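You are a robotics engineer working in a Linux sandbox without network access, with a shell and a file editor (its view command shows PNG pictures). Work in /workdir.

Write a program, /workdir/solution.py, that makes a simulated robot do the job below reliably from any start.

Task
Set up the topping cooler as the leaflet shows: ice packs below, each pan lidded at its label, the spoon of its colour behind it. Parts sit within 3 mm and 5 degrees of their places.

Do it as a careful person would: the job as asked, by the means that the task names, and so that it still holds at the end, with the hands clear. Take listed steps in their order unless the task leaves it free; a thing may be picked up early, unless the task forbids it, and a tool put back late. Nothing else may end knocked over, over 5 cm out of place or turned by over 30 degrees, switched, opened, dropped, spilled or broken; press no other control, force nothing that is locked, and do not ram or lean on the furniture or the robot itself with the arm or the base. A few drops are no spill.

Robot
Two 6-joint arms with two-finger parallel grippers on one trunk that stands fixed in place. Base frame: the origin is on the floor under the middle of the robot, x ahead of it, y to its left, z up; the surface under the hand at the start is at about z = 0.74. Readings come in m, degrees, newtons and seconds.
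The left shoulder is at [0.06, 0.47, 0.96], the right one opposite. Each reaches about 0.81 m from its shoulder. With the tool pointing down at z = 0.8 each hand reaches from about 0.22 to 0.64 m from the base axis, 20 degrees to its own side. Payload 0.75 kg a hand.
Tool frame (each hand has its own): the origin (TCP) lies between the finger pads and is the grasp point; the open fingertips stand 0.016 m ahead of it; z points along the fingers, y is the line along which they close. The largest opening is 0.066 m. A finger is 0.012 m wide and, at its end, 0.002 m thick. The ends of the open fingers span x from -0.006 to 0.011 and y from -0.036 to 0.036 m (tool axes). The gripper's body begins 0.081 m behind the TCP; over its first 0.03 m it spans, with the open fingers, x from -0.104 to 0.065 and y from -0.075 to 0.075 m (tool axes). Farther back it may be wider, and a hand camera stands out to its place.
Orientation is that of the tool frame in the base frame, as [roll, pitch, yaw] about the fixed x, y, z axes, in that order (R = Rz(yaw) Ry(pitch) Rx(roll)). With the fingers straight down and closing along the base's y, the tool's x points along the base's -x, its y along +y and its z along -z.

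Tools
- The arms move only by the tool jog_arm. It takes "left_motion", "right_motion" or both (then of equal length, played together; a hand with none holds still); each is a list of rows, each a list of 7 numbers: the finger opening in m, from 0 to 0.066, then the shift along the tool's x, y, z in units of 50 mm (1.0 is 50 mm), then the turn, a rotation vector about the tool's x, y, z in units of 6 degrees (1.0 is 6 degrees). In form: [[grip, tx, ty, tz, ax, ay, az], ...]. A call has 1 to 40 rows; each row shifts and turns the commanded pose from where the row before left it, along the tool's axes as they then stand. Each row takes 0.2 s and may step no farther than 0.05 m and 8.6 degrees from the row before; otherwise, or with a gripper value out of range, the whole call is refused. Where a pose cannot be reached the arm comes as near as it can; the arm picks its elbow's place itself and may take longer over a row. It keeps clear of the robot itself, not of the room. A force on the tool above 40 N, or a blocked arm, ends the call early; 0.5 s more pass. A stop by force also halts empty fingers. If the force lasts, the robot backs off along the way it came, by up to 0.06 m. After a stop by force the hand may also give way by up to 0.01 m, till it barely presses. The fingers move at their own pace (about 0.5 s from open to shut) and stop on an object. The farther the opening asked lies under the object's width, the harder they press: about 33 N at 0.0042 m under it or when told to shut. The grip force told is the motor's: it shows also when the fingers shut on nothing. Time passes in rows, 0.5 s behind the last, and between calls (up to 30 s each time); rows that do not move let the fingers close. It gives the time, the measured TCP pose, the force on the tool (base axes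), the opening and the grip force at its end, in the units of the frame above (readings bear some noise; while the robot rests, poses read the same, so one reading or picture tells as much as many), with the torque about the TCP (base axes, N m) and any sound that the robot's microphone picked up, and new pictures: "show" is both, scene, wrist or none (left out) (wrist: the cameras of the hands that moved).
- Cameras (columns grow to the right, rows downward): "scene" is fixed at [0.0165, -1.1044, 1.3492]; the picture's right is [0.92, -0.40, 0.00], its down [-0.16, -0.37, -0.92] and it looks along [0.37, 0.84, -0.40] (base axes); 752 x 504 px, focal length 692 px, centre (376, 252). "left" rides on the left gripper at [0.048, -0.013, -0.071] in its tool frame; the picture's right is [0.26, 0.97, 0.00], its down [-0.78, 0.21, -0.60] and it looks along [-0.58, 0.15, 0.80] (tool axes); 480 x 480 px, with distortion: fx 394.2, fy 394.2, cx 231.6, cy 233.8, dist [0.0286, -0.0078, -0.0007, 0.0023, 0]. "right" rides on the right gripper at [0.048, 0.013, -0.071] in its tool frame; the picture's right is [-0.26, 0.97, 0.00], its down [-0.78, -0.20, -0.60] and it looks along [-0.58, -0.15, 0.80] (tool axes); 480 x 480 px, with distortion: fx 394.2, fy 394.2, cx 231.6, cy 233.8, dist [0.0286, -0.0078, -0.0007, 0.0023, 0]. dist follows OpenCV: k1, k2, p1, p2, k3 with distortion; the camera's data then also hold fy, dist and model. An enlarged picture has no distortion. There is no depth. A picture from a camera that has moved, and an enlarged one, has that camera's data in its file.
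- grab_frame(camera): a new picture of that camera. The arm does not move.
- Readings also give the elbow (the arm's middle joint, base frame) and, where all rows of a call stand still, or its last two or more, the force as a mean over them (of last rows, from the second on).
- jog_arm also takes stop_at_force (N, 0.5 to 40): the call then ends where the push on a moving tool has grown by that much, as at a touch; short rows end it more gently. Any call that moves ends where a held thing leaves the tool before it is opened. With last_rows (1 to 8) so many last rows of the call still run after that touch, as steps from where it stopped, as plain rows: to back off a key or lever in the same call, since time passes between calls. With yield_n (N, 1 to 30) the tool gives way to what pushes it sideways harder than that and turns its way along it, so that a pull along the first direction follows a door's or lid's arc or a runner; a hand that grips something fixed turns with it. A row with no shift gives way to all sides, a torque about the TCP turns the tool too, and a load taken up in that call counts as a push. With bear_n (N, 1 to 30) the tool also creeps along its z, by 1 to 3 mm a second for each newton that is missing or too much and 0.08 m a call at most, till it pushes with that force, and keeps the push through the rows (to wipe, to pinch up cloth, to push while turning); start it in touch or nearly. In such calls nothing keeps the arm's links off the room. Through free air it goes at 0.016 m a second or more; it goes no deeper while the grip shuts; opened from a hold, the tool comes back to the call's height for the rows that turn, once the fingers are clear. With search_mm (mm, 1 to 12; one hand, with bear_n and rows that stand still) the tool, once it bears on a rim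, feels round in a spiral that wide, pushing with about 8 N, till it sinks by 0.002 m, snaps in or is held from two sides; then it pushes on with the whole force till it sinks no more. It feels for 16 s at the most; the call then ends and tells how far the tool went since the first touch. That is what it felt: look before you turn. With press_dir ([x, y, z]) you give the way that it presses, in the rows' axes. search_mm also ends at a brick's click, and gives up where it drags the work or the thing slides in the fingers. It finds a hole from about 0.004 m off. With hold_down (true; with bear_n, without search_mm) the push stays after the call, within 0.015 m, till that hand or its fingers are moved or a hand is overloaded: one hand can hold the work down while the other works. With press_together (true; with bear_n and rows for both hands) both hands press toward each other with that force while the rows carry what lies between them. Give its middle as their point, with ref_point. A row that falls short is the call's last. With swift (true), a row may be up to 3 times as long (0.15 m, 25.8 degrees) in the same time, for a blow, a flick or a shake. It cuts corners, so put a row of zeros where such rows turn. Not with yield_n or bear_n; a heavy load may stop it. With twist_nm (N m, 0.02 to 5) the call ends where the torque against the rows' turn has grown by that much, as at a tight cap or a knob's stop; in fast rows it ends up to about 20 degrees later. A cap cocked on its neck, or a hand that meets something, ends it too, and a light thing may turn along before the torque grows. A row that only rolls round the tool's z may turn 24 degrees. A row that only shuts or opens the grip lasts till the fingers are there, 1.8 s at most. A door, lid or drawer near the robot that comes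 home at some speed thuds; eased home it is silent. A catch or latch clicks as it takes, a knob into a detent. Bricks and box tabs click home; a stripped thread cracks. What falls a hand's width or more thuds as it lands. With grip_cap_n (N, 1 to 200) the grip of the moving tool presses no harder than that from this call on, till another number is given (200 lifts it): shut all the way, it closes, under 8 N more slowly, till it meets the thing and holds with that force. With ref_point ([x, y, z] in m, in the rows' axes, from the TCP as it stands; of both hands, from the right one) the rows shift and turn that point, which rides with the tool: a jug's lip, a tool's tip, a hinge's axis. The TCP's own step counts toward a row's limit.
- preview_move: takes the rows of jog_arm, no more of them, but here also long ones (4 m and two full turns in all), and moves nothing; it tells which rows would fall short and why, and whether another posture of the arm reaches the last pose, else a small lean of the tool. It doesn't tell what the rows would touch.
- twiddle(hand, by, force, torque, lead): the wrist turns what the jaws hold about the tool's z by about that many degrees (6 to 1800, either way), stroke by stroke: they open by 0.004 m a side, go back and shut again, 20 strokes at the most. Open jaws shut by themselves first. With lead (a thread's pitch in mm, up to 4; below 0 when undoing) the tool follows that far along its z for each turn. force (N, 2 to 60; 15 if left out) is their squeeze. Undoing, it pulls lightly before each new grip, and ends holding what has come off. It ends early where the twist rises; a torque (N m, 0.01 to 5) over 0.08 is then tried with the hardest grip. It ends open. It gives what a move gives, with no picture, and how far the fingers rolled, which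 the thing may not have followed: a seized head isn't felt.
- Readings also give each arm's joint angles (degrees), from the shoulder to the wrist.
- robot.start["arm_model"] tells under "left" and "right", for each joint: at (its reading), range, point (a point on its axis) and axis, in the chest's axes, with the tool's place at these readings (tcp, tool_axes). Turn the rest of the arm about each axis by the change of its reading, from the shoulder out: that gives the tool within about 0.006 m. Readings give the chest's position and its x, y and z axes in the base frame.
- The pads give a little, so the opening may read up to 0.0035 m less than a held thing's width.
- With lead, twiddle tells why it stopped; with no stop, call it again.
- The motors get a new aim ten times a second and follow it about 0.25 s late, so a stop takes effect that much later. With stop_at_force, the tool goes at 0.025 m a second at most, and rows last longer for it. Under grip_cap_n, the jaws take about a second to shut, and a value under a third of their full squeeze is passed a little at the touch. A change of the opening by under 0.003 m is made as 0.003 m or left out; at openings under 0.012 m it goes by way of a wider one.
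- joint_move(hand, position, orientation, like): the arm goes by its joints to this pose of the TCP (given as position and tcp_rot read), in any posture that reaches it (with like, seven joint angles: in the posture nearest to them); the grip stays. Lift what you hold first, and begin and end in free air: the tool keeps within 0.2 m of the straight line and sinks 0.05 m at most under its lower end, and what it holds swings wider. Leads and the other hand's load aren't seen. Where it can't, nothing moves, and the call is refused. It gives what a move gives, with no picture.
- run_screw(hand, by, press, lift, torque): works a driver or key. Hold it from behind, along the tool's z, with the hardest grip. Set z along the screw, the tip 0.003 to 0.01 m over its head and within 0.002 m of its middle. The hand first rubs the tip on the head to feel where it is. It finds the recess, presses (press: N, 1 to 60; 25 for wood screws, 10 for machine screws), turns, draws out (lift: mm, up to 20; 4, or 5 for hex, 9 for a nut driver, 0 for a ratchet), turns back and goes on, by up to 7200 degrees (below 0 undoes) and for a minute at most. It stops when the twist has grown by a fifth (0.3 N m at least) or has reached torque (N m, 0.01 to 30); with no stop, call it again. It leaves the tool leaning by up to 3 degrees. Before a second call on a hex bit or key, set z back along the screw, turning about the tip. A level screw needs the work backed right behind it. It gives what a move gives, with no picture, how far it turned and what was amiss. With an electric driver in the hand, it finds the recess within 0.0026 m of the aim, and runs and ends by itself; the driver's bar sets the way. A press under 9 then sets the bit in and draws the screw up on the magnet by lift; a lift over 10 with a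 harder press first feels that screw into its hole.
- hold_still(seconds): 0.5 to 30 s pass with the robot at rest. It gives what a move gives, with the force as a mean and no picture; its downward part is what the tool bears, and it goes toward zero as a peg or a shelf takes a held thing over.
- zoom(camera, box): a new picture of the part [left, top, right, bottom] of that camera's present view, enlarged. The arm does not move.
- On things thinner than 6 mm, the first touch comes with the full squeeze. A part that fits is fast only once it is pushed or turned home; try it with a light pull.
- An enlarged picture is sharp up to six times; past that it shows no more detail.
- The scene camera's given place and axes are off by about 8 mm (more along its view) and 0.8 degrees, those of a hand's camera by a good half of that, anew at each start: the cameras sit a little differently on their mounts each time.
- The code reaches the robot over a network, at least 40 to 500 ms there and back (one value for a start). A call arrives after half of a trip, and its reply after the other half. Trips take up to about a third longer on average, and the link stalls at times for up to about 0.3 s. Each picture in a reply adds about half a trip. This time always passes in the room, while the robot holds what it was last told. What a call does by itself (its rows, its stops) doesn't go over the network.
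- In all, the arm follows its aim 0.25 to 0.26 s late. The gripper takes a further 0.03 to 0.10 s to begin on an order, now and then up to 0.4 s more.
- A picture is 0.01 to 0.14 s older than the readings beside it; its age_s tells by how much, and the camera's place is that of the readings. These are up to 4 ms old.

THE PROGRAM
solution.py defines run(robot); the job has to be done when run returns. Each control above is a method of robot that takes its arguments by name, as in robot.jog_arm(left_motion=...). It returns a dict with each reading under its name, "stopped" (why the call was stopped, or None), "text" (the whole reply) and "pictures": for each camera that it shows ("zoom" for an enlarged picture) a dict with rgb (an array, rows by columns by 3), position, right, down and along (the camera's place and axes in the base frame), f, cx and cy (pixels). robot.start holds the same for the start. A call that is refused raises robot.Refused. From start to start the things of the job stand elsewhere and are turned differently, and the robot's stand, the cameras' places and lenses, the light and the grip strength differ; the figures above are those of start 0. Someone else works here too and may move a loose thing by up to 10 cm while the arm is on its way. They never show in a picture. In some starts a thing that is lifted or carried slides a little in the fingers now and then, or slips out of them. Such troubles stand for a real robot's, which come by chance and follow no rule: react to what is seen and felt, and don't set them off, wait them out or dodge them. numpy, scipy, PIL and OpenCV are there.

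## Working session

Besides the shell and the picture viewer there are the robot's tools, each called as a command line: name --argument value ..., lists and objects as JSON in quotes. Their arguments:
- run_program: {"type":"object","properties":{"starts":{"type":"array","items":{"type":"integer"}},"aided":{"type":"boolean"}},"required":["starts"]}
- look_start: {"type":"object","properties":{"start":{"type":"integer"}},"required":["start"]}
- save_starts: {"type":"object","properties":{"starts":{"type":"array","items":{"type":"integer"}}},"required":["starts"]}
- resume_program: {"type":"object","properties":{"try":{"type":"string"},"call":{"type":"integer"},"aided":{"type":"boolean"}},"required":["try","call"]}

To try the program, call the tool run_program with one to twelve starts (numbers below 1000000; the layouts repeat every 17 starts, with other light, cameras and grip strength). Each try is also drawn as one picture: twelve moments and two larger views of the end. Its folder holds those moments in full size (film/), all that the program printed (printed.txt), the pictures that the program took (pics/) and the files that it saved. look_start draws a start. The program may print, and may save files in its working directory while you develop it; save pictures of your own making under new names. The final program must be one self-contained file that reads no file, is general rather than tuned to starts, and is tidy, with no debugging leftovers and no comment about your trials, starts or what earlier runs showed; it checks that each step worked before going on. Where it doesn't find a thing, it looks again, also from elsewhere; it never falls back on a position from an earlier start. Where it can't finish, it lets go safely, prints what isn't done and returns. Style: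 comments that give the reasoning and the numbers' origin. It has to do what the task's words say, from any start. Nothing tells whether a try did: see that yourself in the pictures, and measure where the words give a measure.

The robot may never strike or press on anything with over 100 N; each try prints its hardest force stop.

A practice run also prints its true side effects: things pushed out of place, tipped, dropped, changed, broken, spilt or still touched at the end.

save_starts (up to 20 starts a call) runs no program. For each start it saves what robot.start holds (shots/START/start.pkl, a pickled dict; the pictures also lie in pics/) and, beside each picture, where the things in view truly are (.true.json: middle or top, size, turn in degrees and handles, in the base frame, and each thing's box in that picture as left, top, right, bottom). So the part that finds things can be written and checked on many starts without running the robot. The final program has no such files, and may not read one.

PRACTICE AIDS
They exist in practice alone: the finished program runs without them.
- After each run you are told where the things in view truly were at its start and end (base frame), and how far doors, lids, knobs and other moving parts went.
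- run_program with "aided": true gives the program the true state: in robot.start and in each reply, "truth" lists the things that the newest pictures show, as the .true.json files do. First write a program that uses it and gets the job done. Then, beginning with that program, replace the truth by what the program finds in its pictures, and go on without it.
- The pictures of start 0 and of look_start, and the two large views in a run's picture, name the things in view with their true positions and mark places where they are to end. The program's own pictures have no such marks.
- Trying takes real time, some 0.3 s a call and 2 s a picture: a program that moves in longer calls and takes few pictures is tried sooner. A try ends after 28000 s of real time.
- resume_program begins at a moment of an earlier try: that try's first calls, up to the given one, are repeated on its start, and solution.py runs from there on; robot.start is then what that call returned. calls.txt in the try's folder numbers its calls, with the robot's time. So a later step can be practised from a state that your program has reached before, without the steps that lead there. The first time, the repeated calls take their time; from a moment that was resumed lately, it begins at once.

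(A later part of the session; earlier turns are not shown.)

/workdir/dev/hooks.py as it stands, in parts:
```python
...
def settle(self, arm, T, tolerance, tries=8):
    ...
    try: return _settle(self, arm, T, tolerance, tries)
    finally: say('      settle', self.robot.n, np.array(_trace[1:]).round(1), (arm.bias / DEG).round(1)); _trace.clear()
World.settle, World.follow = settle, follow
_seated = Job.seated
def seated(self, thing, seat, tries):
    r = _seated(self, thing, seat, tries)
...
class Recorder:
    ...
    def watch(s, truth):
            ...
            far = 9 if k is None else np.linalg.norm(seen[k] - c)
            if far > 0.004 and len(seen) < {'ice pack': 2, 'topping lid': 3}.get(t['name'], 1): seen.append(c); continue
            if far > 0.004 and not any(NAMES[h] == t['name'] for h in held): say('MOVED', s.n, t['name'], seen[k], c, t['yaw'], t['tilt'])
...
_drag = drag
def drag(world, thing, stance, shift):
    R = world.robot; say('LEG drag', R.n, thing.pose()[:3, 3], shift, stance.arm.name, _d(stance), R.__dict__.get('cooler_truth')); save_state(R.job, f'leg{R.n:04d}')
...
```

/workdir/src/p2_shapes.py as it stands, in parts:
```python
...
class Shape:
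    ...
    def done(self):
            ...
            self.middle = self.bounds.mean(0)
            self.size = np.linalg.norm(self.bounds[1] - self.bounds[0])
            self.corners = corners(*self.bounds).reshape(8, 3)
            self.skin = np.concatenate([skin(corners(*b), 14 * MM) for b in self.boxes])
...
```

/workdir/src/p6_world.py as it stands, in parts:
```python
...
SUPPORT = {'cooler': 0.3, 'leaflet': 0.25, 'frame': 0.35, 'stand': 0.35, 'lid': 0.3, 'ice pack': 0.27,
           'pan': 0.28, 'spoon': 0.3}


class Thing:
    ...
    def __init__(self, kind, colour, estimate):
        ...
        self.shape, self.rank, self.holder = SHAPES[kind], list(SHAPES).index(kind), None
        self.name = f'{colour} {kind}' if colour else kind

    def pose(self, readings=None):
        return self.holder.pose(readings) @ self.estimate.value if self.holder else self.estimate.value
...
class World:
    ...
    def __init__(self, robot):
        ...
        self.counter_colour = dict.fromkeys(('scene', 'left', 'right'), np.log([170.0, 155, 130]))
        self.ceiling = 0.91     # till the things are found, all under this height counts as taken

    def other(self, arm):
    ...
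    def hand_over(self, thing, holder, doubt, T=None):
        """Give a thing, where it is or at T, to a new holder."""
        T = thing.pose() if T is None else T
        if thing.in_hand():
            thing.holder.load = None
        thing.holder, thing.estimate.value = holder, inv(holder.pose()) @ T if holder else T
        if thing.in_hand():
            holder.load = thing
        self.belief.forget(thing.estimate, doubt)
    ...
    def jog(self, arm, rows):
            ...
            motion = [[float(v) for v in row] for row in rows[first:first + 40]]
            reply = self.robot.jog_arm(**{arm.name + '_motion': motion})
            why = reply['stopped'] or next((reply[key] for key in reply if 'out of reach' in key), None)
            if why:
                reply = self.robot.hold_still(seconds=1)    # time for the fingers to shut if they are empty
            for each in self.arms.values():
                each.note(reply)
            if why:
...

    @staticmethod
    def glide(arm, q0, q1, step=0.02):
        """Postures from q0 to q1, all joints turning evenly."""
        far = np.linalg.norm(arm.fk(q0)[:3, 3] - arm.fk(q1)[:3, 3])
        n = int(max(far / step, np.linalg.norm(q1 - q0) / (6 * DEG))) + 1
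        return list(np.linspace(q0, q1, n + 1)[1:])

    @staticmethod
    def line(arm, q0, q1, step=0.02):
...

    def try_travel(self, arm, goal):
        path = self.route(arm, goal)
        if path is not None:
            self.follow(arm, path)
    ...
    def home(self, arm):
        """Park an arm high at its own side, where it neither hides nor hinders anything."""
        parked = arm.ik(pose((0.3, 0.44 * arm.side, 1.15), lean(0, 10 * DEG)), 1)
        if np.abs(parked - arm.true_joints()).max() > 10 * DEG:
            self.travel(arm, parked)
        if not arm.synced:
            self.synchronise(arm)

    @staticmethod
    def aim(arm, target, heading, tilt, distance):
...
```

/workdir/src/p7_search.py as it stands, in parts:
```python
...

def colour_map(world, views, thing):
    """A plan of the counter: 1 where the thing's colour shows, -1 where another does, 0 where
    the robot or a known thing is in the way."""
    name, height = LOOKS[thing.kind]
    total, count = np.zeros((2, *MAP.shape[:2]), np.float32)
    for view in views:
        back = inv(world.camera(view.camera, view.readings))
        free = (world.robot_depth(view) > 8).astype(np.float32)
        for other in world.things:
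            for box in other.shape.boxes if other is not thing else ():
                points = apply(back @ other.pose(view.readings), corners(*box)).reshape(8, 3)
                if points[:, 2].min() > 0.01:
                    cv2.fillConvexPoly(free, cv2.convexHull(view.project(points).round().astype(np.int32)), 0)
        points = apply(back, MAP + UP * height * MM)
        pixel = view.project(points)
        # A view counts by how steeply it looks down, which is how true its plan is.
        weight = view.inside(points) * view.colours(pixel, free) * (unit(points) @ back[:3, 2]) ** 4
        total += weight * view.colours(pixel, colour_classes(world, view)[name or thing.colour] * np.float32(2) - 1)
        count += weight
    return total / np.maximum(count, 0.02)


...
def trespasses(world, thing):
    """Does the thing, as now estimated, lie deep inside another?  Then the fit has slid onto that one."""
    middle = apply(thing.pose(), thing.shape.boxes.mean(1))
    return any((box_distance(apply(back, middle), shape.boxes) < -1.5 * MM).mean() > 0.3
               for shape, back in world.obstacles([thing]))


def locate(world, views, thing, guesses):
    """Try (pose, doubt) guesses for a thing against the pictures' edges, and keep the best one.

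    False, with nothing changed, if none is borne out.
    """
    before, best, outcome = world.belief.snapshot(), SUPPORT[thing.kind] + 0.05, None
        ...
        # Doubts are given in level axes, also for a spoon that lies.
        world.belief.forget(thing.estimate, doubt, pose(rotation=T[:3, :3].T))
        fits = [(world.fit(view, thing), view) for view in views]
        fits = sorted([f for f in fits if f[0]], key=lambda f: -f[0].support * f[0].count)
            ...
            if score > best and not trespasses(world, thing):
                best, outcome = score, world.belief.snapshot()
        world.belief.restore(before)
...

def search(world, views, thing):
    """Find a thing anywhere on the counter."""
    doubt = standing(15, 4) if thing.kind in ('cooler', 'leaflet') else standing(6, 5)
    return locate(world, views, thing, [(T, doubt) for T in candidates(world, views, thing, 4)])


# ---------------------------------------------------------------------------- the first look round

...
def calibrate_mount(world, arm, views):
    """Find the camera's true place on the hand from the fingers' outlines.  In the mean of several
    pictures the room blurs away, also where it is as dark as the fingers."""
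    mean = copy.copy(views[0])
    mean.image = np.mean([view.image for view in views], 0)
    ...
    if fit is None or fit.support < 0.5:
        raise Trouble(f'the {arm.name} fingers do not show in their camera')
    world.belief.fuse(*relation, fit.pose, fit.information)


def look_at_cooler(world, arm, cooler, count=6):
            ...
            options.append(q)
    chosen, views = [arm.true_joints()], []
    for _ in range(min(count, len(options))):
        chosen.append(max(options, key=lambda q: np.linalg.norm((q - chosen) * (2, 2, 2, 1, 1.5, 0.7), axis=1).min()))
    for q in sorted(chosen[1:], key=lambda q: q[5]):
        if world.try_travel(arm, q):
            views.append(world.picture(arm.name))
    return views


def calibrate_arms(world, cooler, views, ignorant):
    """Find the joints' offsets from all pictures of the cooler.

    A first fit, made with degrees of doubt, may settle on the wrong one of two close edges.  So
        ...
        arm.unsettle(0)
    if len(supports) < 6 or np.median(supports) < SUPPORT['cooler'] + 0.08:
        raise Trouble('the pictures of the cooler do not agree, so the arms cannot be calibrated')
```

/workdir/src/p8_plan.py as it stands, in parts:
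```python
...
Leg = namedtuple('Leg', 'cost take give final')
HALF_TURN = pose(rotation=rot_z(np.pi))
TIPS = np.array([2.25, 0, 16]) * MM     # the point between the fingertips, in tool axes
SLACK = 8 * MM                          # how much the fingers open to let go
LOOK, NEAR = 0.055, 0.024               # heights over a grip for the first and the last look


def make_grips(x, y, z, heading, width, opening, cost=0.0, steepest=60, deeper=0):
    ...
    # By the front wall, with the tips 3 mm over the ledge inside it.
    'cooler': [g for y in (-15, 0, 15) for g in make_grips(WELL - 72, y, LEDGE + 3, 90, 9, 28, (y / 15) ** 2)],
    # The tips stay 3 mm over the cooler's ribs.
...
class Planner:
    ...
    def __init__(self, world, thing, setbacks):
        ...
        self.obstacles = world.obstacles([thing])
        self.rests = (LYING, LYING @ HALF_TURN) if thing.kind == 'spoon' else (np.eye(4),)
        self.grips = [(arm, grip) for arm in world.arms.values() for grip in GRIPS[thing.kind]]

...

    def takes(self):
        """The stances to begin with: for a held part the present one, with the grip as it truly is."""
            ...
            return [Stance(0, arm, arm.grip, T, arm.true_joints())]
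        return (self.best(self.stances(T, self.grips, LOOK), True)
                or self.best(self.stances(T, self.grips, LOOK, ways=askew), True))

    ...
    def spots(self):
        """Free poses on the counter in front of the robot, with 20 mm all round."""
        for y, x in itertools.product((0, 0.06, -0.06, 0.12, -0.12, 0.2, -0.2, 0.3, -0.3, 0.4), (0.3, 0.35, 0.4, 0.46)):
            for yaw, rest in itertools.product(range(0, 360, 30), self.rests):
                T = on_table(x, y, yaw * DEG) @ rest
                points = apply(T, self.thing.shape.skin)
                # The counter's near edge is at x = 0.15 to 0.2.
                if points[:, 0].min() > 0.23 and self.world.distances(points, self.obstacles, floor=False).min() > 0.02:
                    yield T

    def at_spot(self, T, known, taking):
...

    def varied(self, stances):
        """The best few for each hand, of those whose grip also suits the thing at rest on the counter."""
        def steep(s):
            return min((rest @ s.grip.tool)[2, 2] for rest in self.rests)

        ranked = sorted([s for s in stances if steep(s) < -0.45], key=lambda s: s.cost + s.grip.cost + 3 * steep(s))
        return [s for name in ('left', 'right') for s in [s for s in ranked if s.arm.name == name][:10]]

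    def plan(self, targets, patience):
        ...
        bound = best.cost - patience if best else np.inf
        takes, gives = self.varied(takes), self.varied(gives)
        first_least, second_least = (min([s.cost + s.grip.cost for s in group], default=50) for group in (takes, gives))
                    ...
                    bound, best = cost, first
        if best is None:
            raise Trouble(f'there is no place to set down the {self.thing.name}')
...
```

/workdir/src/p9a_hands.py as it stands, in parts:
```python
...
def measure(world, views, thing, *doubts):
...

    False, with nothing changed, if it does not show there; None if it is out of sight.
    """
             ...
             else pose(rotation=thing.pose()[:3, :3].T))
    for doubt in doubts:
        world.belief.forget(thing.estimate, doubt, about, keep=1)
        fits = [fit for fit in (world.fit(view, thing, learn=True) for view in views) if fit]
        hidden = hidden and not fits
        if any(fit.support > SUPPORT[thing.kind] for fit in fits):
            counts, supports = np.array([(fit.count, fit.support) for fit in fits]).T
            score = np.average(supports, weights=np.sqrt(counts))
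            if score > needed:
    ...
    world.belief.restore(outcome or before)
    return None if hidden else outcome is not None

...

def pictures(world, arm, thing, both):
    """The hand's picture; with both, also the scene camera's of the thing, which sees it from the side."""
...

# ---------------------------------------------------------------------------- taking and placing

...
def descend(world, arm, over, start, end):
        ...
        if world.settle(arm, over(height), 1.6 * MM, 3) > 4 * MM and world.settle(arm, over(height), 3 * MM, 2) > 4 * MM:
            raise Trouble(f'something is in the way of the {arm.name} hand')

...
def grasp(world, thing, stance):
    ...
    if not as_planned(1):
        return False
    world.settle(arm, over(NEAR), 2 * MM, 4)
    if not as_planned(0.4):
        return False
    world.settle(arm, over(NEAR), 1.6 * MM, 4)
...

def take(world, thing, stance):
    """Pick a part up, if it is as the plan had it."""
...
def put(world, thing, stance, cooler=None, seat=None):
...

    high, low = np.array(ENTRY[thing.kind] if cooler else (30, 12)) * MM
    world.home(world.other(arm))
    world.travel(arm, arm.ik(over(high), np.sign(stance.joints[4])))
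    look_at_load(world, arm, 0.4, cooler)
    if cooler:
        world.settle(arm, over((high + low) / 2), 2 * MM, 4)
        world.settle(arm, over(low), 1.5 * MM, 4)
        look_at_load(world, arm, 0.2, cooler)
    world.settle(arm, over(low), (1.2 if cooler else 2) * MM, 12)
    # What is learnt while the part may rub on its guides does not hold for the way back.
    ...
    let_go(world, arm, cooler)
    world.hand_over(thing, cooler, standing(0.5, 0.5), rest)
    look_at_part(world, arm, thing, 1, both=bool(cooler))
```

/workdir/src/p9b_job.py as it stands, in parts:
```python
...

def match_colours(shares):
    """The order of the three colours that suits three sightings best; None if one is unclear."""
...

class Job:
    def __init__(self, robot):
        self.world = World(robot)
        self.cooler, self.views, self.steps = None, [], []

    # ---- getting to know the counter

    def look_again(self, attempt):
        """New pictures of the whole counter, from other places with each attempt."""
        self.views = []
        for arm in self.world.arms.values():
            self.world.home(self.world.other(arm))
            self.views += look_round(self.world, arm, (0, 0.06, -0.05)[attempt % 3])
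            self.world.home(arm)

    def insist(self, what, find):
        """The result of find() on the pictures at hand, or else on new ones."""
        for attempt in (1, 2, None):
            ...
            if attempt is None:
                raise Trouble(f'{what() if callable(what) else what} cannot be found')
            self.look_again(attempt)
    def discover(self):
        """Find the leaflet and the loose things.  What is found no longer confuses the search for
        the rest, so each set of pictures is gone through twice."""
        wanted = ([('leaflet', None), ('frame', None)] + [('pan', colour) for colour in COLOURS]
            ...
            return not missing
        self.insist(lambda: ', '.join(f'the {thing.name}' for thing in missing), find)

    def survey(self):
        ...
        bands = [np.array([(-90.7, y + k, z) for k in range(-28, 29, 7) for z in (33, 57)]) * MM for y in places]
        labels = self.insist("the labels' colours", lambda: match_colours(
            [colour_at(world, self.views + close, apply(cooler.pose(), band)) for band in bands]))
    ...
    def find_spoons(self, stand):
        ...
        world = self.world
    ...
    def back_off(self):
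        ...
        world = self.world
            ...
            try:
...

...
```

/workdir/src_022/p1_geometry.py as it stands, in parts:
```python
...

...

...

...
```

View /tmp/m.png

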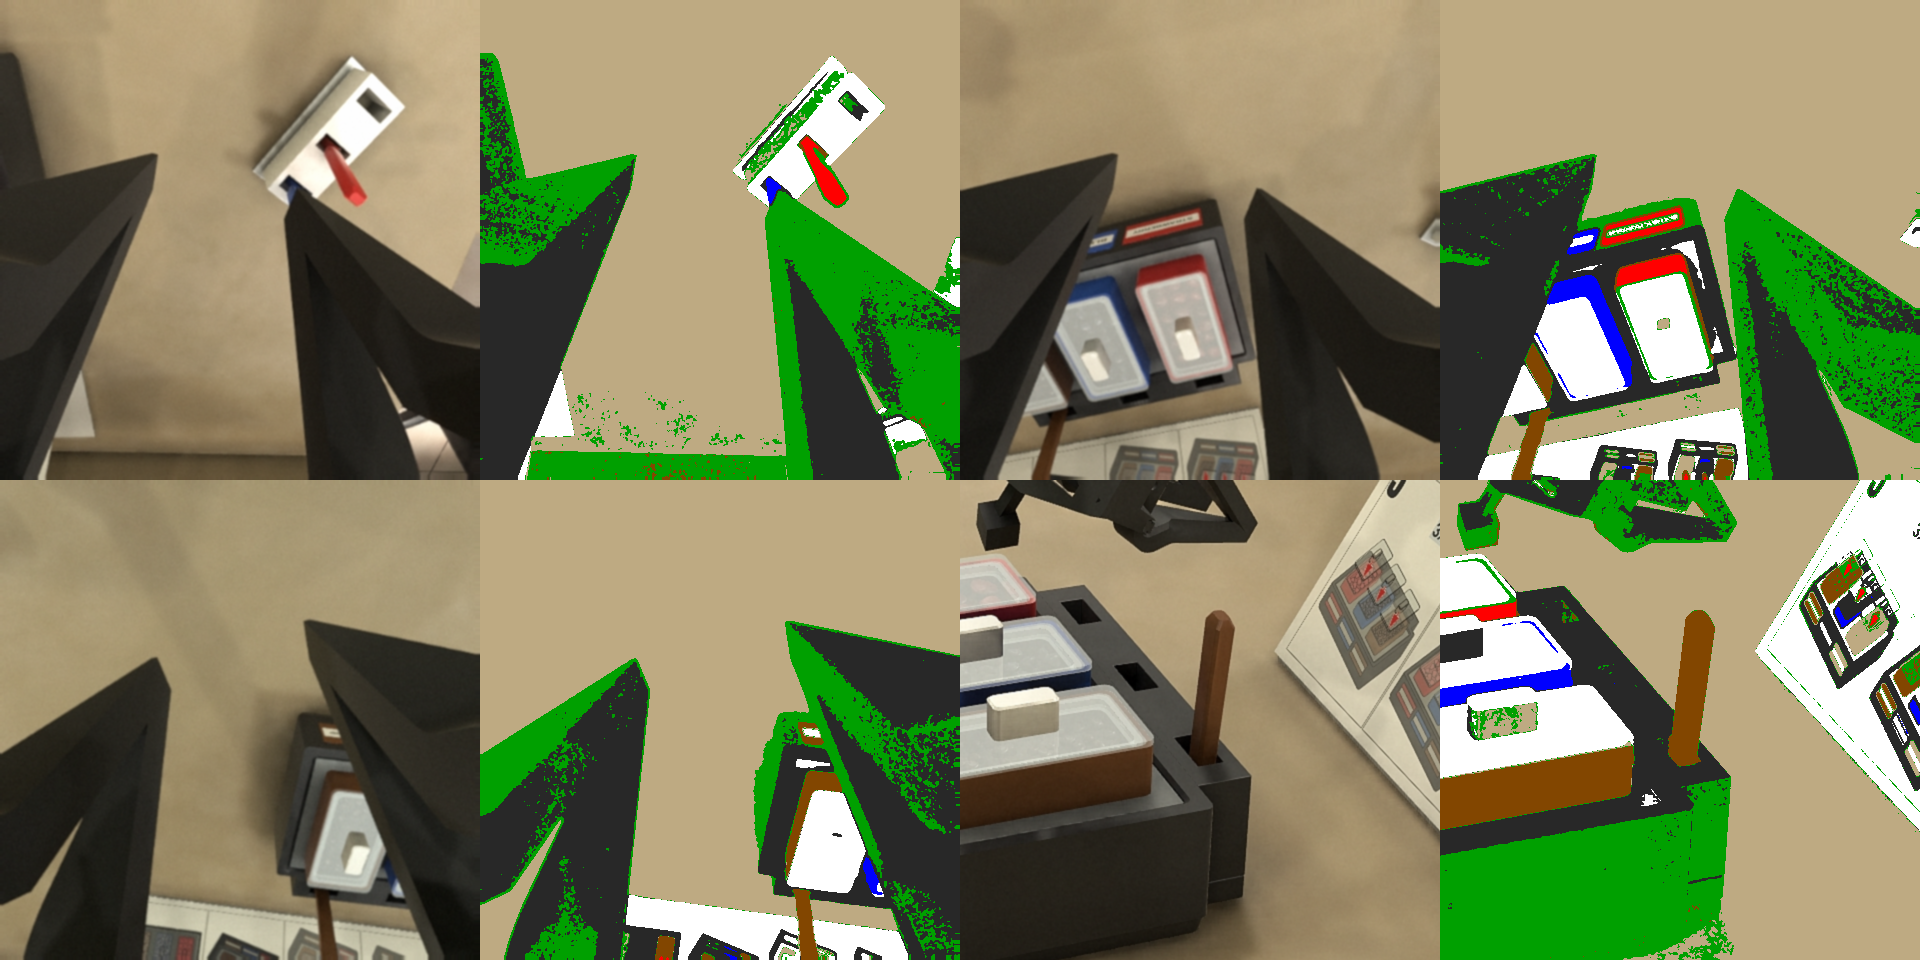

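```bash
cd /workdir && cp -r src src_023 && python3 - <<'E'
import re
def sub(f,a,b,n=1):
    s=open(f).read(); assert s.count(a)>=1,(f,a); open(f,'w').write(s.replace(a,b) if n==0 else s.replace(a,b,n))

# ---------------- world
f='src/p6_world.py'
sub(f,'''    def __init__(self, robot):
        self.robot, self.belief = robot, Belief()
        self.arms = {name: Arm(robot, self.belief, name) for name in ('left', 'right')}
        self.scene_picture = robot.start['pictures']['scene']
        self.scene = self.belief.new(camera_pose(self.scene_picture), sigmas(np.array([8, 8, 14]), 0.8))
''','''    # While a thing is not found, all under this height counts as taken: a pan on top of the lids.
    CEILING = TABLE + 0.17

    def __init__(self, robot):
        self.robot, self.belief = robot, Belief()
        self.arms = {name: Arm(robot, self.belief, name) for name in ('left', 'right')}
        self.scene = self.belief.new(camera_pose(robot.start['pictures']['scene']), sigmas(np.array([8, 8, 14]), 0.8))
''')
sub(f,"        self.ceiling = 0.91     # till the things are found, all under this height counts as taken\n","        self.ceiling = self.CEILING\n")
sub(f,'''        T = thing.pose() if T is None else T
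        if thing.in_hand():
            thing.holder.load = None
''','''        T = thing.pose() if T is None else T
        if thing.in_hand():
            thing.holder.load = None
        elif isinstance(holder, Arm):
            thing.taken_from = T
''')
sub(f,'''        self.name = f'{colour} {kind}' if colour else kind
''','''        self.name = f'{colour} {kind}' if colour else kind
        self.taken_from = NOWHERE
''')
sub(f,'''           'pan': 0.28, 'spoon': 0.3}
''','''           'pan': 0.28, 'spoon': 0.3}
NOWHERE = np.eye(4)     # a thing that is not found is kept on the floor under the robot, out of the way
''')
sub(f,'''            reply = self.robot.jog_arm(**{arm.name + '_motion': motion})
            why = reply['stopped'] or next((reply[key] for key in reply if 'out of reach' in key), None)
''','''            try:
                reply = self.robot.jog_arm(**{arm.name + '_motion': motion})
                why = reply['stopped'] or next((reply[key] for key in reply if 'out of reach' in key), None)
            except self.robot.Refused as refusal:
                why = f'refused: {refusal}'
''')
sub(f,'''    def try_travel(self, arm, goal):
        path = self.route(arm, goal)
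''','''    def try_travel(self, arm, goal):
        path = None if goal is None else self.route(arm, goal)
''')
sub(f,'''        parked = arm.ik(pose((0.3, 0.44 * arm.side, 1.15), lean(0, 10 * DEG)), 1)
''','''        parked = arm.ik(pose((0.3, 0.44 * arm.side, 1.15), lean(0, 10 * DEG)), 1)
        if arm.load:    # a turn of the waist alone keeps it level
            parked = self.raised(arm, arm.true_joints(), 1.0, 0)
            if parked is None:
                return
            parked[0] = 0
''')
sub(f,'''    @staticmethod
    def aim(''','''    def look_from(self, arm, postures):
        """A picture from each posture that the arm gets to, with the fingers wide so that they hide least."""
        views = []
        for q in postures:
            if self.try_travel(arm, q):
                if arm.order < OPEN:
                    self.set_fingers(arm, OPEN)
                views.append(self.picture(arm.name))
        return views

    @staticmethod
    def aim(''')

# ---------------- search
f='src/p7_search.py'
sub(f,'''def colour_map(world, views, thing):
    """A plan of the counter: 1 where the thing's colour shows, -1 where another does, 0 where
    the robot or a known thing is in the way."""
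    name, height = LOOKS[thing.kind]
    total, count = np.zeros((2, *MAP.shape[:2]), np.float32)
    for view in views:
        back = inv(world.camera(view.camera, view.readings))
        free = (world.robot_depth(view) > 8).astype(np.float32)
        for other in world.things:
            for box in other.shape.boxes if other is not thing else ():
                points = apply(back @ other.pose(view.readings), corners(*box)).reshape(8, 3)
                if points[:, 2].min() > 0.01:
                    cv2.fillConvexPoly(free, cv2.convexHull(view.project(points).round().astype(np.int32)), 0)
        points = apply(back, MAP + UP * height * MM)
        pixel = view.project(points)
        # A view counts by how steeply it looks down, which is how true its plan is.
        weight = view.inside(points) * view.colours(pixel, free) * (unit(points) @ back[:3, 2]) ** 4
        total += weight * view.colours(pixel, colour_classes(world, view)[name or thing.colour] * np.float32(2) - 1)
        count += weight
    return total / np.maximum(count, 0.02)
''','''def colour_of(thing):
    return LOOKS[thing.kind][0] or thing.colour


def coloured_points(thing):
    """Points on what has the thing's colour, which for a pan is only its collar."""
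    return thing.shape.skin[thing.shape.skin[:, 2] > 37 * MM] if thing.kind == 'pan' else thing.shape.skin


def outlines(world, view, things):
    """A picture that is 1 where these things are, else 0."""
    back, mask = inv(world.camera(view.camera, view.readings)), np.zeros(view.size[::-1], np.float32)
    for thing in things:
        for box in thing.shape.boxes:
            points = apply(back @ thing.pose(view.readings), corners(*box)).reshape(8, 3)
            if points[:, 2].min() > 0.01:
                cv2.fillConvexPoly(mask, cv2.convexHull(view.project(points).round().astype(np.int32)), 1)
    return mask


def colour_map(world, views, thing):
    """A plan of the counter: 1 where the thing's colour shows, -1 where another does, 0 where
    the robot or a known thing is in the way."""
    total, count = np.zeros((2, *MAP.shape[:2]), np.float32)
    for view in views:
        back = inv(world.camera(view.camera, view.readings))
        free = (world.robot_depth(view) > 8) * (1 - outlines(world, view, [t for t in world.things if t is not thing]))
        points = apply(back, MAP + UP * LOOKS[thing.kind][1] * MM)
        pixel = view.project(points)
        # A view counts by how steeply it looks down, which is how true its plan is.
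        weight = view.inside(points) * view.colours(pixel, free) * (unit(points) @ back[:3, 2]) ** 4
        total += weight * view.colours(pixel, colour_classes(world, view)[colour_of(thing)] * np.float32(2) - 1)
        count += weight
    return total / np.maximum(count, 0.02)
''')
sub(f,'''    middle = apply(thing.pose(), thing.shape.boxes.mean(1))
    return any((box_distance(apply(back, middle), shape.boxes) < -1.5 * MM).mean() > 0.3
               for shape, back in world.obstacles([thing]))
''','''    middle = apply(thing.pose(), thing.shape.boxes.mean(1))
    hollow = {'lid': world.all('pan'), 'spoon': world.all('cooler') + world.all('stand')}.get(thing.kind, [])
    return any((box_distance(apply(back, middle), shape.boxes) < -1.5 * MM).mean() > 0.3
               for shape, back in world.obstacles([thing, *hollow]))
''')
sub(f,'''    """Try (pose, doubt) guesses for a thing against the pictures' edges, and keep the best one.

    False, with nothing changed, if none is borne out.
''','''    """Try (pose, doubt) guesses for a thing against the pictures' edges, and keep the best one; of
    nearly equal ones, the first.  False, with nothing changed, if none is borne out.
''')
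sub(f,"        world.belief.forget(thing.estimate, doubt, pose(rotation=T[:3, :3].T))\n","        world.belief.forget(thing.estimate, doubt, pose(thing.shape.middle * (thing.kind == 'spoon'), T[:3, :3].T))\n")
sub(f,"best, outcome = score, world.belief.snapshot()","best, outcome = score + 0.02, world.belief.snapshot()")
sub(f,'''def search(world, views, thing):
    """Find a thing anywhere on the counter."""
    doubt = standing(15, 4) if thing.kind in ('cooler', 'leaflet') else standing(6, 5)
    return locate(world, views, thing, [(T, doubt) for T in candidates(world, views, thing, 4)])
''','''def on_counter(world, views, thing):
    """Guesses for a thing that rests anywhere on the counter; a spoon may lie on either face."""
    doubt = standing(15, 4) if thing.kind in ('cooler', 'leaflet') else standing(6, 5)
    faces = (np.eye(4), HALF_TURN) if thing.kind == 'spoon' else (np.eye(4),)
    return [(T @ face, doubt) for T in candidates(world, views, thing, 4) for face in faces]


def colour_space(world, views, thing, origin, size):
    """A grid of cells in the room: 1 where all views show the thing's colour, and down to -1 as
    they show others.  Where a known thing of that colour would explain it, it counts 0.3."""
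    cells = (np.indices(size).reshape(3, -1).T * CELL + origin).astype(np.float32).reshape(-1, size[2], 3)
    alike = [t for t in world.things if t is not thing and colour_of(t) == colour_of(thing)]
    votes, backs = [], [inv(world.camera(view.camera, view.readings)).astype(np.float32) for view in views]
    for view, back in zip(views, backs):
        image = np.where(colour_classes(world, view)[colour_of(thing)], 1 - 0.7 * outlines(world, view, alike), -2)
        points = apply(back, cells)
        votes.append(view.colours(view.project(points), image.astype(np.float32)) * view.inside(points))
    votes = np.array(votes)
    likely = (votes > 0.2).sum(0) > 1
    votes = votes[:, likely]
    for vote, view, back in zip(votes, views, backs):
        visible, points = world.visibility(view, thing), apply(back, cells[likely])
        vote *= np.concatenate([visible(part) for part in np.array_split(points, len(points) // 20000 + 1)])
    space = np.full(likely.shape, -1, np.float32)
    space[likely] = np.maximum(votes.sum(0) / np.maximum((votes != 0).sum(0), 2), -1)
    return space.reshape(size)


def tumbled(world, views, thing, near):
    """Guesses for a part that has fallen within 0.24 m of a point, and may lie aslant on other things.

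    A crowd of random poses climbs toward the one that is best filled with the part's colour.
    """
    origin, size = np.r_[near[:2] - 0.24, TABLE - 2 * CELL], np.array([160, 160, 56])
    space, rng = colour_space(world, views, thing, origin, size), np.random.default_rng(0)
    marks = coloured_points(thing)
    middle = marks.mean(0)
    marks = rng.permutation(marks - middle)[:120] * 0.95
    seeds = np.argwhere(gaussian_filter(space, 1) > -0.1)
    if not len(seeds):
        return []
    count, spoon = 6000, thing.kind == 'spoon'
    places = origin + rng.choice(seeds, count) * CELL
    turns = (Rotation.from_rotvec(rng.uniform(-np.pi, np.pi, (count, 1)) * UP)
             * Rotation.from_rotvec(rng.normal(size=(count, 3)) * (1, 1, 0) * 15 * DEG)
             * Rotation.from_matrix(LYING[:3, :3] if spoon else np.eye(3))).as_matrix()
    for blur in (4, 2.5, 1.5, 1, 0.7):
        field = gaussian_filter(np.maximum(space, -0.3 if blur > 2 else -1), blur)

        def score(places, turns):
            points = places[:, None] + marks @ turns.transpose(0, 2, 1)
            return map_coordinates(field, ((points - origin) / CELL).T, order=1, cval=-1).mean(0)

        scores = score(places, turns)
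        for _ in range(int(30 / blur)):
            stride = rng.uniform(0, blur * CELL, (len(places), 1))
            moved = places + rng.normal(size=places.shape) * stride
            turned = turns @ Rotation.from_rotvec(rng.normal(size=places.shape) * stride / thing.shape.reach).as_matrix()
            trial = score(moved, turned)
            better = trial > scores
            places[better], turns[better], scores[better] = moved[better], turned[better], trial[better]
        best = np.argsort(-scores)[:len(places) * 2 // 5]
        places, turns = places[best], turns[best]
    found = []
    for place, R in zip(places, turns):
        T = pose(place - R @ middle, R)
        if (spoon or R[2, 2] > 0.3) and all(mismatch(thing.shape, T, other) > 5 * MM for other in found):
            found.append(T)
    faces = (np.eye(4), HALF_TURN) if spoon else (np.eye(4),)
    return [(T @ face, sigmas(3, 6)) for T in found[:4] for face in faces]


def mismatch(shape, A, B):
    """How far a shape's corners at pose A lie from its corners at pose B, whichever way round."""
    return cKDTree(apply(A, shape.corners)).query(apply(B, shape.corners))[0].max()
''')
sub(f,'''    views = []
    for x, y, z, heading, tilt in SURVEY:
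        turn = lean((heading + 200 * shift) * arm.side * DEG, tilt * DEG)
        q = arm.reach(pose((x - shift / 2, (y + shift) * arm.side, z), turn), 1)
        if q is not None and world.try_travel(arm, q):
            views.append(world.picture(arm.name))
    return views
''','''    poses = [pose((x - shift / 2, (y + shift) * arm.side, z), lean((heading + 200 * shift) * arm.side * DEG, tilt * DEG))
             for x, y, z, heading, tilt in SURVEY]
    return world.look_from(arm, [arm.reach(T, 1) for T in poses])


def look_down(world, arm, cooler):
    """A picture of the cooler from straight above, lengthwise between the fingers.  Opposite edges
    then show alike, so that the drawings' errors cancel.  It is in a list, which may be empty."""
    options, C = [], cooler.pose()
    for heading, tilt in itertools.product(range(0, 360, 10), range(-50, 1, 10)):
        T = world.aim(arm, apply(C, UP * RIM * MM), heading * DEG, tilt * DEG, 0.28)
        q, camera = arm.reach(T, 1), inv(C) @ T @ arm.mount.value
        if q is not None:
            options.append((np.linalg.norm(camera[:2, 3]) / 0.015 + 4 * abs(camera[0, 1]) + strain(arm, q), q))
    for _, q in sorted(options, key=lambda o: o[0])[:6]:
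        views = world.look_from(arm, [q])
        if views:
            return views
    return []
''')
sub(f,'''    chosen, views = [arm.true_joints()], []
''','''    chosen = [arm.true_joints()]
''')
sub(f,'''    for q in sorted(chosen[1:], key=lambda q: q[5]):
        if world.try_travel(arm, q):
            views.append(world.picture(arm.name))
    return views
''','''    return world.look_from(arm, sorted(chosen[1:], key=lambda q: q[5]))
''')
sub(f,"# ---------------------------------------------------------------------------- the first look round","# ---------------------------------------------------------------------------- looking round")
sub(f,'''    """Find the joints' offsets from all pictures of the cooler.
''','''    """Find the joints' offsets from all pictures of the cooler; False if they do not agree.
''')
sub(f,'''    if len(supports) < 6 or np.median(supports) < SUPPORT['cooler'] + 0.08:
        raise Trouble('the pictures of the cooler do not agree, so the arms cannot be calibrated')
''','''    return len(supports) >= 6 and np.median(supports) > SUPPORT['cooler'] + 0.08
''')
sub('src/p1_geometry.py',"from scipy.linalg import block_diag\n","from scipy.linalg import block_diag\nfrom scipy.ndimage import gaussian_filter, map_coordinates\n")
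sub('src/p1_geometry.py','''def pose(position=(0, 0, 0), rotation=np.eye(3)):''','''HALF_TURN = np.diag([-1.0, -1, 1, 1])       # about the upright axis


def pose(position=(0, 0, 0), rotation=np.eye(3)):''')
sub('src/p8_plan.py',"HALF_TURN = pose(rotation=rot_z(np.pi))\n","")
sub('src/p2_shapes.py','''            self.size = np.linalg.norm(self.bounds[1] - self.bounds[0])
''','''            half = self.bounds[1] - self.middle
            self.size = 2 * np.linalg.norm(half)
            self.reach = np.sqrt(half @ half - half ** 2)       # of its corners from each of its axes
''')

# ---------------- planner
f='src/p8_plan.py'
sub(f,"'cooler': [g for y in (-15, 0, 15) for g in make_grips(WELL - 72, y, LEDGE + 3, 90, 9, 28, (y / 15) ** 2)],","'cooler': [g for y in range(-90, 91, 30) for g in make_grips(WELL - 72, y, LEDGE + 3, 90, 9, 28)],")
sub(f,'''        self.rests = (LYING, LYING @ HALF_TURN) if thing.kind == 'spoon' else (np.eye(4),)
''','''        self.rest = LYING if thing.kind == 'spoon' else np.eye(4)
        # How it may be let go on a spot, and the cost.  No grip serves for both faces of a spoon
        # that lies, so one that is held from behind is stood on its tip and left to fall on its back.
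        self.drops = [(self.rest, 0)] + [(TOPPLING, 10)] * (thing.kind == 'spoon')
''')
sub(f,'''LOOK, NEAR = 0.055, 0.024               # heights over a grip for the first and the last look
''','''LOOK, NEAR = 0.055, 0.024               # heights over a grip for the first and the last look
TOPPLING = pose((-65 * MM, 0, 0), rot_y(17 * DEG))      # a spoon with its weight 20 mm behind its tip
''')
sub(f,'''        """Free poses on the counter in front of the robot, with 20 mm all round."""''','''        """Free spots on the counter in front of the robot, with 20 mm all round."""''')
sub(f,'''            for yaw, rest in itertools.product(range(0, 360, 30), self.rests):
                T = on_table(x, y, yaw * DEG) @ rest
                points = apply(T, self.thing.shape.skin)
                # The counter's near edge is at x = 0.15 to 0.2.
                if points[:, 0].min() > 0.23 and self.world.distances(points, self.obstacles, floor=False).min() > 0.02:
                    yield T
''','''            for yaw in range(0, 360, 30):
                spot = on_table(x, y, yaw * DEG)
                points = apply(spot @ self.rest, self.thing.shape.skin)
                # The counter's near edge is at x = 0.15 to 0.2.
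                if points[:, 0].min() > 0.23 and self.world.distances(points, self.obstacles, floor=False).min() > 0.02:
                    yield spot
''')
sub(f,'''    def varied(self, stances):
        """The best few for each hand, of those whose grip also suits the thing at rest on the counter."""
        def steep(s):
            return min((rest @ s.grip.tool)[2, 2] for rest in self.rests)

        ranked = sorted([s for s in stances if steep(s) < -0.45], key=lambda s: s.cost + s.grip.cost + 3 * steep(s))
        return''','''    @staticmethod
    def varied(stances, rest):
        """The best few for each hand, of those whose grip also suits the thing at that rest on the counter."""
        def steep(s):
            return (rest @ s.grip.tool)[2, 2]

        ranked = sorted([s for s in stances if steep(s) < -0.3], key=lambda s: s.cost + s.grip.cost + 3 * steep(s))
        return''')
s=open(f).read();i=s.index("        takes, gives = self.varied(takes), self.varied(gives)");j=s.index("        if best is None:")
open(f,'w').write(s[:i]+'''        gives = self.varied(gives, self.rest)
        for drop, extra in self.drops:
            firsts = self.varied(takes, drop)
            first_least, second_least = (min([s.cost + s.grip.cost for s in group], default=50) for group in (firsts, gives))
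            for spot in self.spots():
                if bound < first_least + extra + second_least + 2.5:    # no two legs can be much cheaper
                    break
                first = self.pair(firsts, self.at_spot(spot @ drop, firsts, False), False)
                if first and first.cost + extra + second_least < bound:
                    # If no second leg exists, a spot near the middle at least brings the part within reach.
                    second = self.pair(self.at_spot(spot @ self.rest, gives, True), gives, True)
                    cost = first.cost + extra + (second.cost if second else 50 + 50 * abs(spot[1, 3]))
                    if cost < bound:
                        bound, best = cost, first
'''+s[j:])

# ---------------- hands
f='src/p9a_hands.py'
sub(f,'''    for doubt in doubts:
        world.belief.forget(thing.estimate, doubt, about, keep=1)
        fits = [fit for fit in (world.fit(view, thing, learn=True) for view in views) if fit]
        hidden = hidden and not fits
''','''    for doubt in doubts:
        world.belief.forget(thing.estimate, doubt, about, keep=1)
        if thing.in_hand() and doubt is SLID:       # or else the arm is farther off than usual
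            world.belief.forget(thing.holder.sway, 3 * Arm.SWAY, keep=1)
        fits = [fit for fit in (world.fit(view, thing, learn=True) for view in views) if fit]
        hidden = hidden and all(fit.count < 40 for fit in fits)
''')
sub(f,"    False, with nothing changed, if it does not show there; None if it is out of sight.","    False, with nothing changed, if it does not show there; None if too little of it is in sight to tell.")
sub(f,"    return None if hidden else outcome is not None","    return True if outcome else None if hidden else False")
s=open(f).read();i=s.index("def pictures(world, arm, thing, both):");j=s.index("# ---------------------------------------------------------------------------- taking and placing")
open(f,'w').write(s[:i]+'''def from_aside(world, thing, width=0.24):
    return world.picture('scene', apply(thing.pose(), thing.shape.middle), width)


def look_at_holder(world, views, holder, but=None):
    """Measure the cooler or the stand, which is loose too, and the parts that are in it."""
    if measure(world, views[::-1], holder, standing(0.3, 0.08), standing(4, 2)) is False:
        raise Lost(holder)
    for part in world.things:
        if part.holder is holder and part is not but:
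            measure(world, views[:1], part, sigmas(np.array([0.2, 0.2, 0]), np.array([0, 0, 0.1])))


def doubts_in_holder(thing, share):
    """A part on its seat can only shift and turn, a spoon also lean; a part off its seat may lie anyhow."""
    level = sigmas(np.array([1.5, 1.5, 0.1]), np.array([0.1, 0.1, 2]))
    return (sigmas(1.5, 2) if thing.kind == 'spoon' else level) * share, sigmas(2, 3), sigmas(4, 8)


def look_at_part(world, arm, thing, share):
    """Measure a thing that is not held, after what it stands in.

    From close by the hand sees only a few of the cooler's many parallel edges, so there the scene
    camera has to look too.
    """
    views, doubts = [world.picture(arm.name)], (standing(2, 2) * share, standing(7, 7))
    if (thing.holder or thing).kind == 'cooler':
        views.append(from_aside(world, thing))
    if thing.holder:
        look_at_holder(world, views, thing.holder, thing)
        doubts = doubts_in_holder(thing, share)
    seen = measure(world, views, thing, *doubts)
    if seen is False or (seen is None and not thing.holder):
        raise Lost(thing)


def look_at_load(world, arm, share, cooler=None):
    """Measure the part in the fingers, and with it the cooler, so that the arm's errors cancel.
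    False if the part does not show there."""
    thing, views = arm.load, [world.picture(arm.name)]
    if cooler:
        views.append(from_aside(world, thing))
        look_at_holder(world, views, cooler)
    seen = measure(world, views, thing, GRIPPED * share, SLID / 2, SLID)
    return seen is not False or bool(measure(world, views, thing, SWUNG))


def inspect(world, arm, cooler, latest=None):
    """Measure the parts in the cooler, from above and from the side.  The latest must show."""
    views = look_down(world, arm, cooler) or [world.picture(arm.name)]
    views.append(from_aside(world, cooler, 0.27))
    if not measure(world, views[::-1], cooler, standing(1, 0.3), standing(4, 2)):
        raise Lost(cooler)
    for part in sorted((t for t in world.things if t.holder is cooler), key=lambda t: -t.rank):
        if part is latest:
            if not measure(world, views, part, *doubts_in_holder(part, 1)):
                raise Lost(part)
        elif part.kind not in ('lid', 'spoon'):
            measure(world, views, part, doubts_in_holder(part, 0.3)[0])
        elif measure(world, views, part, *doubts_in_holder(part, 0.3)) is False:
            raise Lost(part)    # these lie on top, where a falling part may knock them off


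'''+s[j:])
s=open(f).read();i=s.index("def drag(world, thing, stance, shift):");j=s.index("def take(world, thing, stance):")
open(f,'w').write(s[:i]+'''def drag(world, thing, stance, move):
    """Slide a thing over the counter, by a move in its own axes."""
    arm, bias = stance.arm, stance.arm.bias
    T, start = thing.pose(), arm.tool()
    end = T @ move @ inv(T) @ start
    try:
        world.slide(arm, end, 3 * MM)
        world.settle(arm, end, 4 * MM, 4)
        # The arm is sprung by the pull; left so, it would jerk as the fingers open.
        arm.bias, arm.sense = bias, np.zeros(6)
        world.follow(arm, [arm.true_joints()])
    finally:
        arm.bias, T = bias, arm.tool() @ inv(start) @ T
        world.hand_over(thing, None, standing(3, 3), on_table(*T[:2, 3], yaw_of(T)))
        world.set_fingers(arm, stance.grip.opening)
    rise(world, arm)


'''+s[j:])
sub(f,'''    high, low = np.array(ENTRY[thing.kind] if cooler else (30, 12)) * MM
''','''    def look(share):
        if not look_at_load(world, arm, share, cooler) and cooler:
            raise Trouble(f'the {thing.name} does not show in the fingers')

    high, low = np.array(ENTRY[thing.kind] if cooler else (30, 12)) * MM
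''')
sub(f,"    look_at_load(world, arm, 0.4, cooler)\n","    look(0.4)\n")
sub(f,"        look_at_load(world, arm, 0.2, cooler)\n    world.settle","        look(0.2)\n    world.settle")
sub(f,"            look_at_load(world, arm, 0.2, cooler)\n","            look(0.2)\n")
sub(f,'''                break
    finally:
        arm.bias = bias
    rest =''','''                break
    except Blocked:
        if cooler:      # else the part has met the counter early, and may as well be let go
            raise
    finally:
        arm.bias = bias
    rest =''')
sub(f,'''    world.hand_over(thing, cooler, standing(0.5, 0.5), rest)
    look_at_part(world, arm, thing, 1, both=bool(cooler))
''','''    world.hand_over(thing, cooler, sigmas(0.3, 0.2), rest)
''')
sub(f,"raise Trouble(f'something is in the way of the {arm.name} hand')","raise Blocked(f'something is in the way of the {arm.name} hand')")
sub('src/p1_geometry.py','''class Lost(Trouble):''','''class Blocked(Trouble):
    """A hand does not get down to where it should."""


class Lost(Trouble):''')
E
cat > /tmp/job_tail.py <<'E'
class Job:
    def __init__(self, robot):
        self.world = World(robot)
        self.cooler, self.views = None, []
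        self.seats, self.under = {}, {}     # for each part, in order: its seat, and the parts it covers

    # ---- getting to know the counter

    def look_again(self, attempt):
        """New pictures of the whole counter, from other places with each attempt."""
        world, self.views = self.world, []
        for arm in world.arms.values():
            if not arm.load:
                world.home(world.other(arm))
                self.views += look_round(world, arm, (0, 0.06, -0.05)[attempt])
                if self.seats and self.cooler.pose() is not NOWHERE:
                    self.views += look_down(world, arm, self.cooler)
                world.home(arm)

    def insist(self, what, find):
        """The result of find() on the pictures at hand, or else on new ones."""
        for attempt in (1, 2, None):
            found = find()
            if found:
                return found
            if attempt is None:
                raise Trouble(f'{what() if callable(what) else what} cannot be found')
            self.look_again(attempt)

    def search(self, thing, views):
        return locate(self.world, views, thing, on_counter(self.world, views, thing))

    def calibrate(self):
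        """Calibrate cameras and arms on the cooler, anew if it does not stand still meanwhile."""
        world = self.world
        self.cooler = cooler = world.add('cooler', None, NOWHERE, sigmas(1, 1))
        blank = world.belief.snapshot()
        for attempt in range(3):
            world.belief.restore(blank)
            first = world.picture('scene')
            self.look_again(attempt)
            if not all(calibrate_mount(world, arm, self.views) for arm in world.arms.values()):
                continue
            ignorant = world.belief.snapshot()
            # Till the arms are calibrated, their pictures disagree by centimetres.
            if not any(self.search(cooler, [v for v in self.views if v.camera == name]) for name in world.arms):
                continue
            close = []
            for arm in world.arms.values():
                close += look_at_cooler(world, arm, cooler)
                world.home(arm)
            if (calibrate_arms(world, cooler, self.views + close, ignorant)
                    and all(measure(world, [from_aside(world, cooler, width)], cooler, np.zeros(6)) for width in (0.7, 0.3))
                    and measure(world, [first], cooler, np.zeros(6)) is not False):
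                return close
        raise Trouble('the arms cannot be calibrated on the cooler')

    def discover(self):
        """Find the leaflet and the loose things.  What is found no longer confuses the search for
        the rest, so each set of pictures is gone through twice."""
        wanted = ([('leaflet', None), ('frame', None)] + [('pan', colour) for colour in COLOURS]
                  + [('ice pack', None)] * 2 + [('stand', None)] + [('lid', None)] * 3)
        missing = [self.world.add(kind, colour, NOWHERE, sigmas(1, 1)) for kind, colour in wanted]

        def find():
            for _ in range(2):
                missing[:] = [thing for thing in missing if not self.search(thing, self.views)]
            return not missing
        self.insist(lambda: ', '.join(f'the {thing.name}' for thing in missing), find)

    def find_spoons(self, stand):
        """The spoons stand in the three slots of their stand, 5 mm up, and lean back by 5 degrees."""
        world = self.world
        if np.cos(yaw_of(stand.pose())) < 0:    # the stand looks the same from both sides; the spoons face the robot
            world.hand_over(stand, None, standing(1, 0.5), stand.pose() @ HALF_TURN)
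        slots = [stand.pose() @ pose(np.array([x - 1.7, 0, 5]) * MM, rot_y(5 * DEG)) for x in (-45, 0, 45)]
        handle = np.array([(0, y, z) for y in (-2, 0, 2) for z in range(60, 125, 6)]) * MM
        colours = self.insist("the spoons' colours", lambda: match_colours(
            [colour_at(world, self.views, apply(T, handle)) for T in slots]))
        for colour, T in zip(colours, slots):
            world.hand_over(world.add('spoon', colour, T, sigmas(1, 1)), stand, sigmas(1, 1.5))

    def survey(self):
        """Find everything, read the labels, and give each part its seat."""
        world, close = self.world, self.calibrate()
        self.discover()
        self.find_spoons(world.all('stand')[0])
        world.ceiling = TABLE

        # The coloured bands lie 12 mm over and under a label's middle.
        places = (-PITCH, 0, PITCH)
        bands = [np.array([(-90.7, y + k, z) for k in range(-28, 29, 7) for z in (33, 57)]) * MM for y in places]
        labels = self.insist("the labels' colours", lambda: match_colours(
            [colour_at(world, self.views + close, apply(self.cooler.pose(), band)) for band in bands]))

        def row(kind, x, ys, z, yaw=0):
            # Of parts that are all alike the nearest go first, which clears the way to the others.
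            things = sorted(world.all(kind), key=lambda t: labels.index(t.colour) if t.colour else t.pose()[0, 3])
            self.seats.update({t: pose(np.array([x, y, z]) * MM, rot_z(yaw * DEG)) for t, y in zip(things, ys)})
            return things

        packs = row('ice pack', WELL, (-58, 58), FLOOR, 90)
        frame, = row('frame', WELL, (0,), LEDGE, 90)
        pans = row('pan', WELL, places, LEDGE - 22)
        lids = row('lid', WELL, places, LEDGE + 32)
        row('spoon', SLOTS, places, SLOT_FLOOR)
        self.under = {frame: packs, **{pan: [frame] for pan in pans}, **{lid: [pan] for lid, pan in zip(lids, pans)}}

    # ---- when something goes wrong

    def back_off(self):
        """Bring hands that are down among the things straight up, and give stopped arms a known command."""
        world = self.world
        for arm in world.arms.values():
            for _ in range(4):
                above = shifted(arm.tool(), UP * 0.025)
                q = arm.ik(above, arm.bend())
                room = world.room(arm, arm.true_joints(), world.obstacles(), world.keep_off(world.other(arm)))
                if room > 0.012 or q is None or not arm.allowed(q, arm.SPARE / 2):
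                    break
                world.slide(arm, above)
            if not arm.synced:
                world.synchronise(arm)

    def guesses(self, thing, last):
        """Where a lost thing may be.  A part may also have fallen on its seat, back into its slot, or
        on top of something."""
        world = self.world
        found = on_counter(world, self.views, thing)
        if thing not in self.seats:
            return [(last, standing(3, 2))] + found
        views = self.views + [from_aside(world, self.cooler, 0.4)]
        for T in (last, thing.taken_from, self.cooler.pose() @ self.seats[thing]):
            shares = colour_at(world, views, apply(T, coloured_points(thing)), thing)
            if shares and shares[colour_of(thing)] > 0.5:
                found.append((T, sigmas(2, 3)))
        return found + tumbled(world, views, thing, last[:3, 3])

    def find_again(self, thing):
        world, last = self.world, thing.pose()
        world.hand_over(thing, None, sigmas(1, 1), NOWHERE)
        world.ceiling = world.CEILING
        self.look_again(0)
        self.insist(f'the {thing.name}', lambda: locate(world, self.views, thing, self.guesses(thing, last)))
        world.ceiling = TABLE
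        if thing.kind == 'stand' and thing.pose()[:3, 0] @ last[:3, 0] < 0:
            world.hand_over(thing, None, standing(1, 0.5), thing.pose() @ HALF_TURN)
        for holder in [self.cooler] + world.all('stand') if thing in self.seats else ():
            over = apply(inv(holder.pose()) @ thing.pose(), thing.shape.middle) - holder.shape.middle
            if (np.abs(over) < holder.shape.bounds[1] - holder.shape.middle)[:2].all():
                world.hand_over(thing, holder, sigmas(0.5, 0.7))

    def recover(self, trouble):
        """Get clear and find what is lost.  That may run into trouble of its own."""
        lost = []
        for _ in range(4):
            print(f'{trouble}; trying again')
            if isinstance(trouble, Lost) and trouble.thing not in lost:
                lost.append(trouble.thing)
            try:
                self.back_off()
                while lost:
                    self.find_again(lost[0])
                    lost.pop(0)
                return
            except Trouble as further:
                trouble = further
        raise trouble

    def give_up(self):
        """Set down what a hand holds, and park both."""
        world = self.world
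        for arm in world.arms.values():
            for _ in range(3):
                try:
                    self.back_off()
                    if arm.load:
                        put(world, arm.load, Planner(world, arm.load, []).plan([], 0).give)
                    world.home(arm)
                    break
                except Trouble as trouble:
                    print(trouble)

    # ---- the cooler

    def awkwardness(self, place):
        """What the hardest spoon would cost to put in, with the cooler at that place and otherwise complete."""
        worst = 0
        for spoon in self.world.all('spoon'):
            planner = Planner(self.world, spoon, [])
            planner.obstacles = [(t.shape, inv(place @ T)) for t, T in [(self.cooler, np.eye(4)), *self.seats.items()]
                                 if t is not spoon]
            gives = planner.gives(releases('spoon', place @ self.seats[spoon]), planner.grips)
            # Out of reach, the nearer to a shoulder the better.
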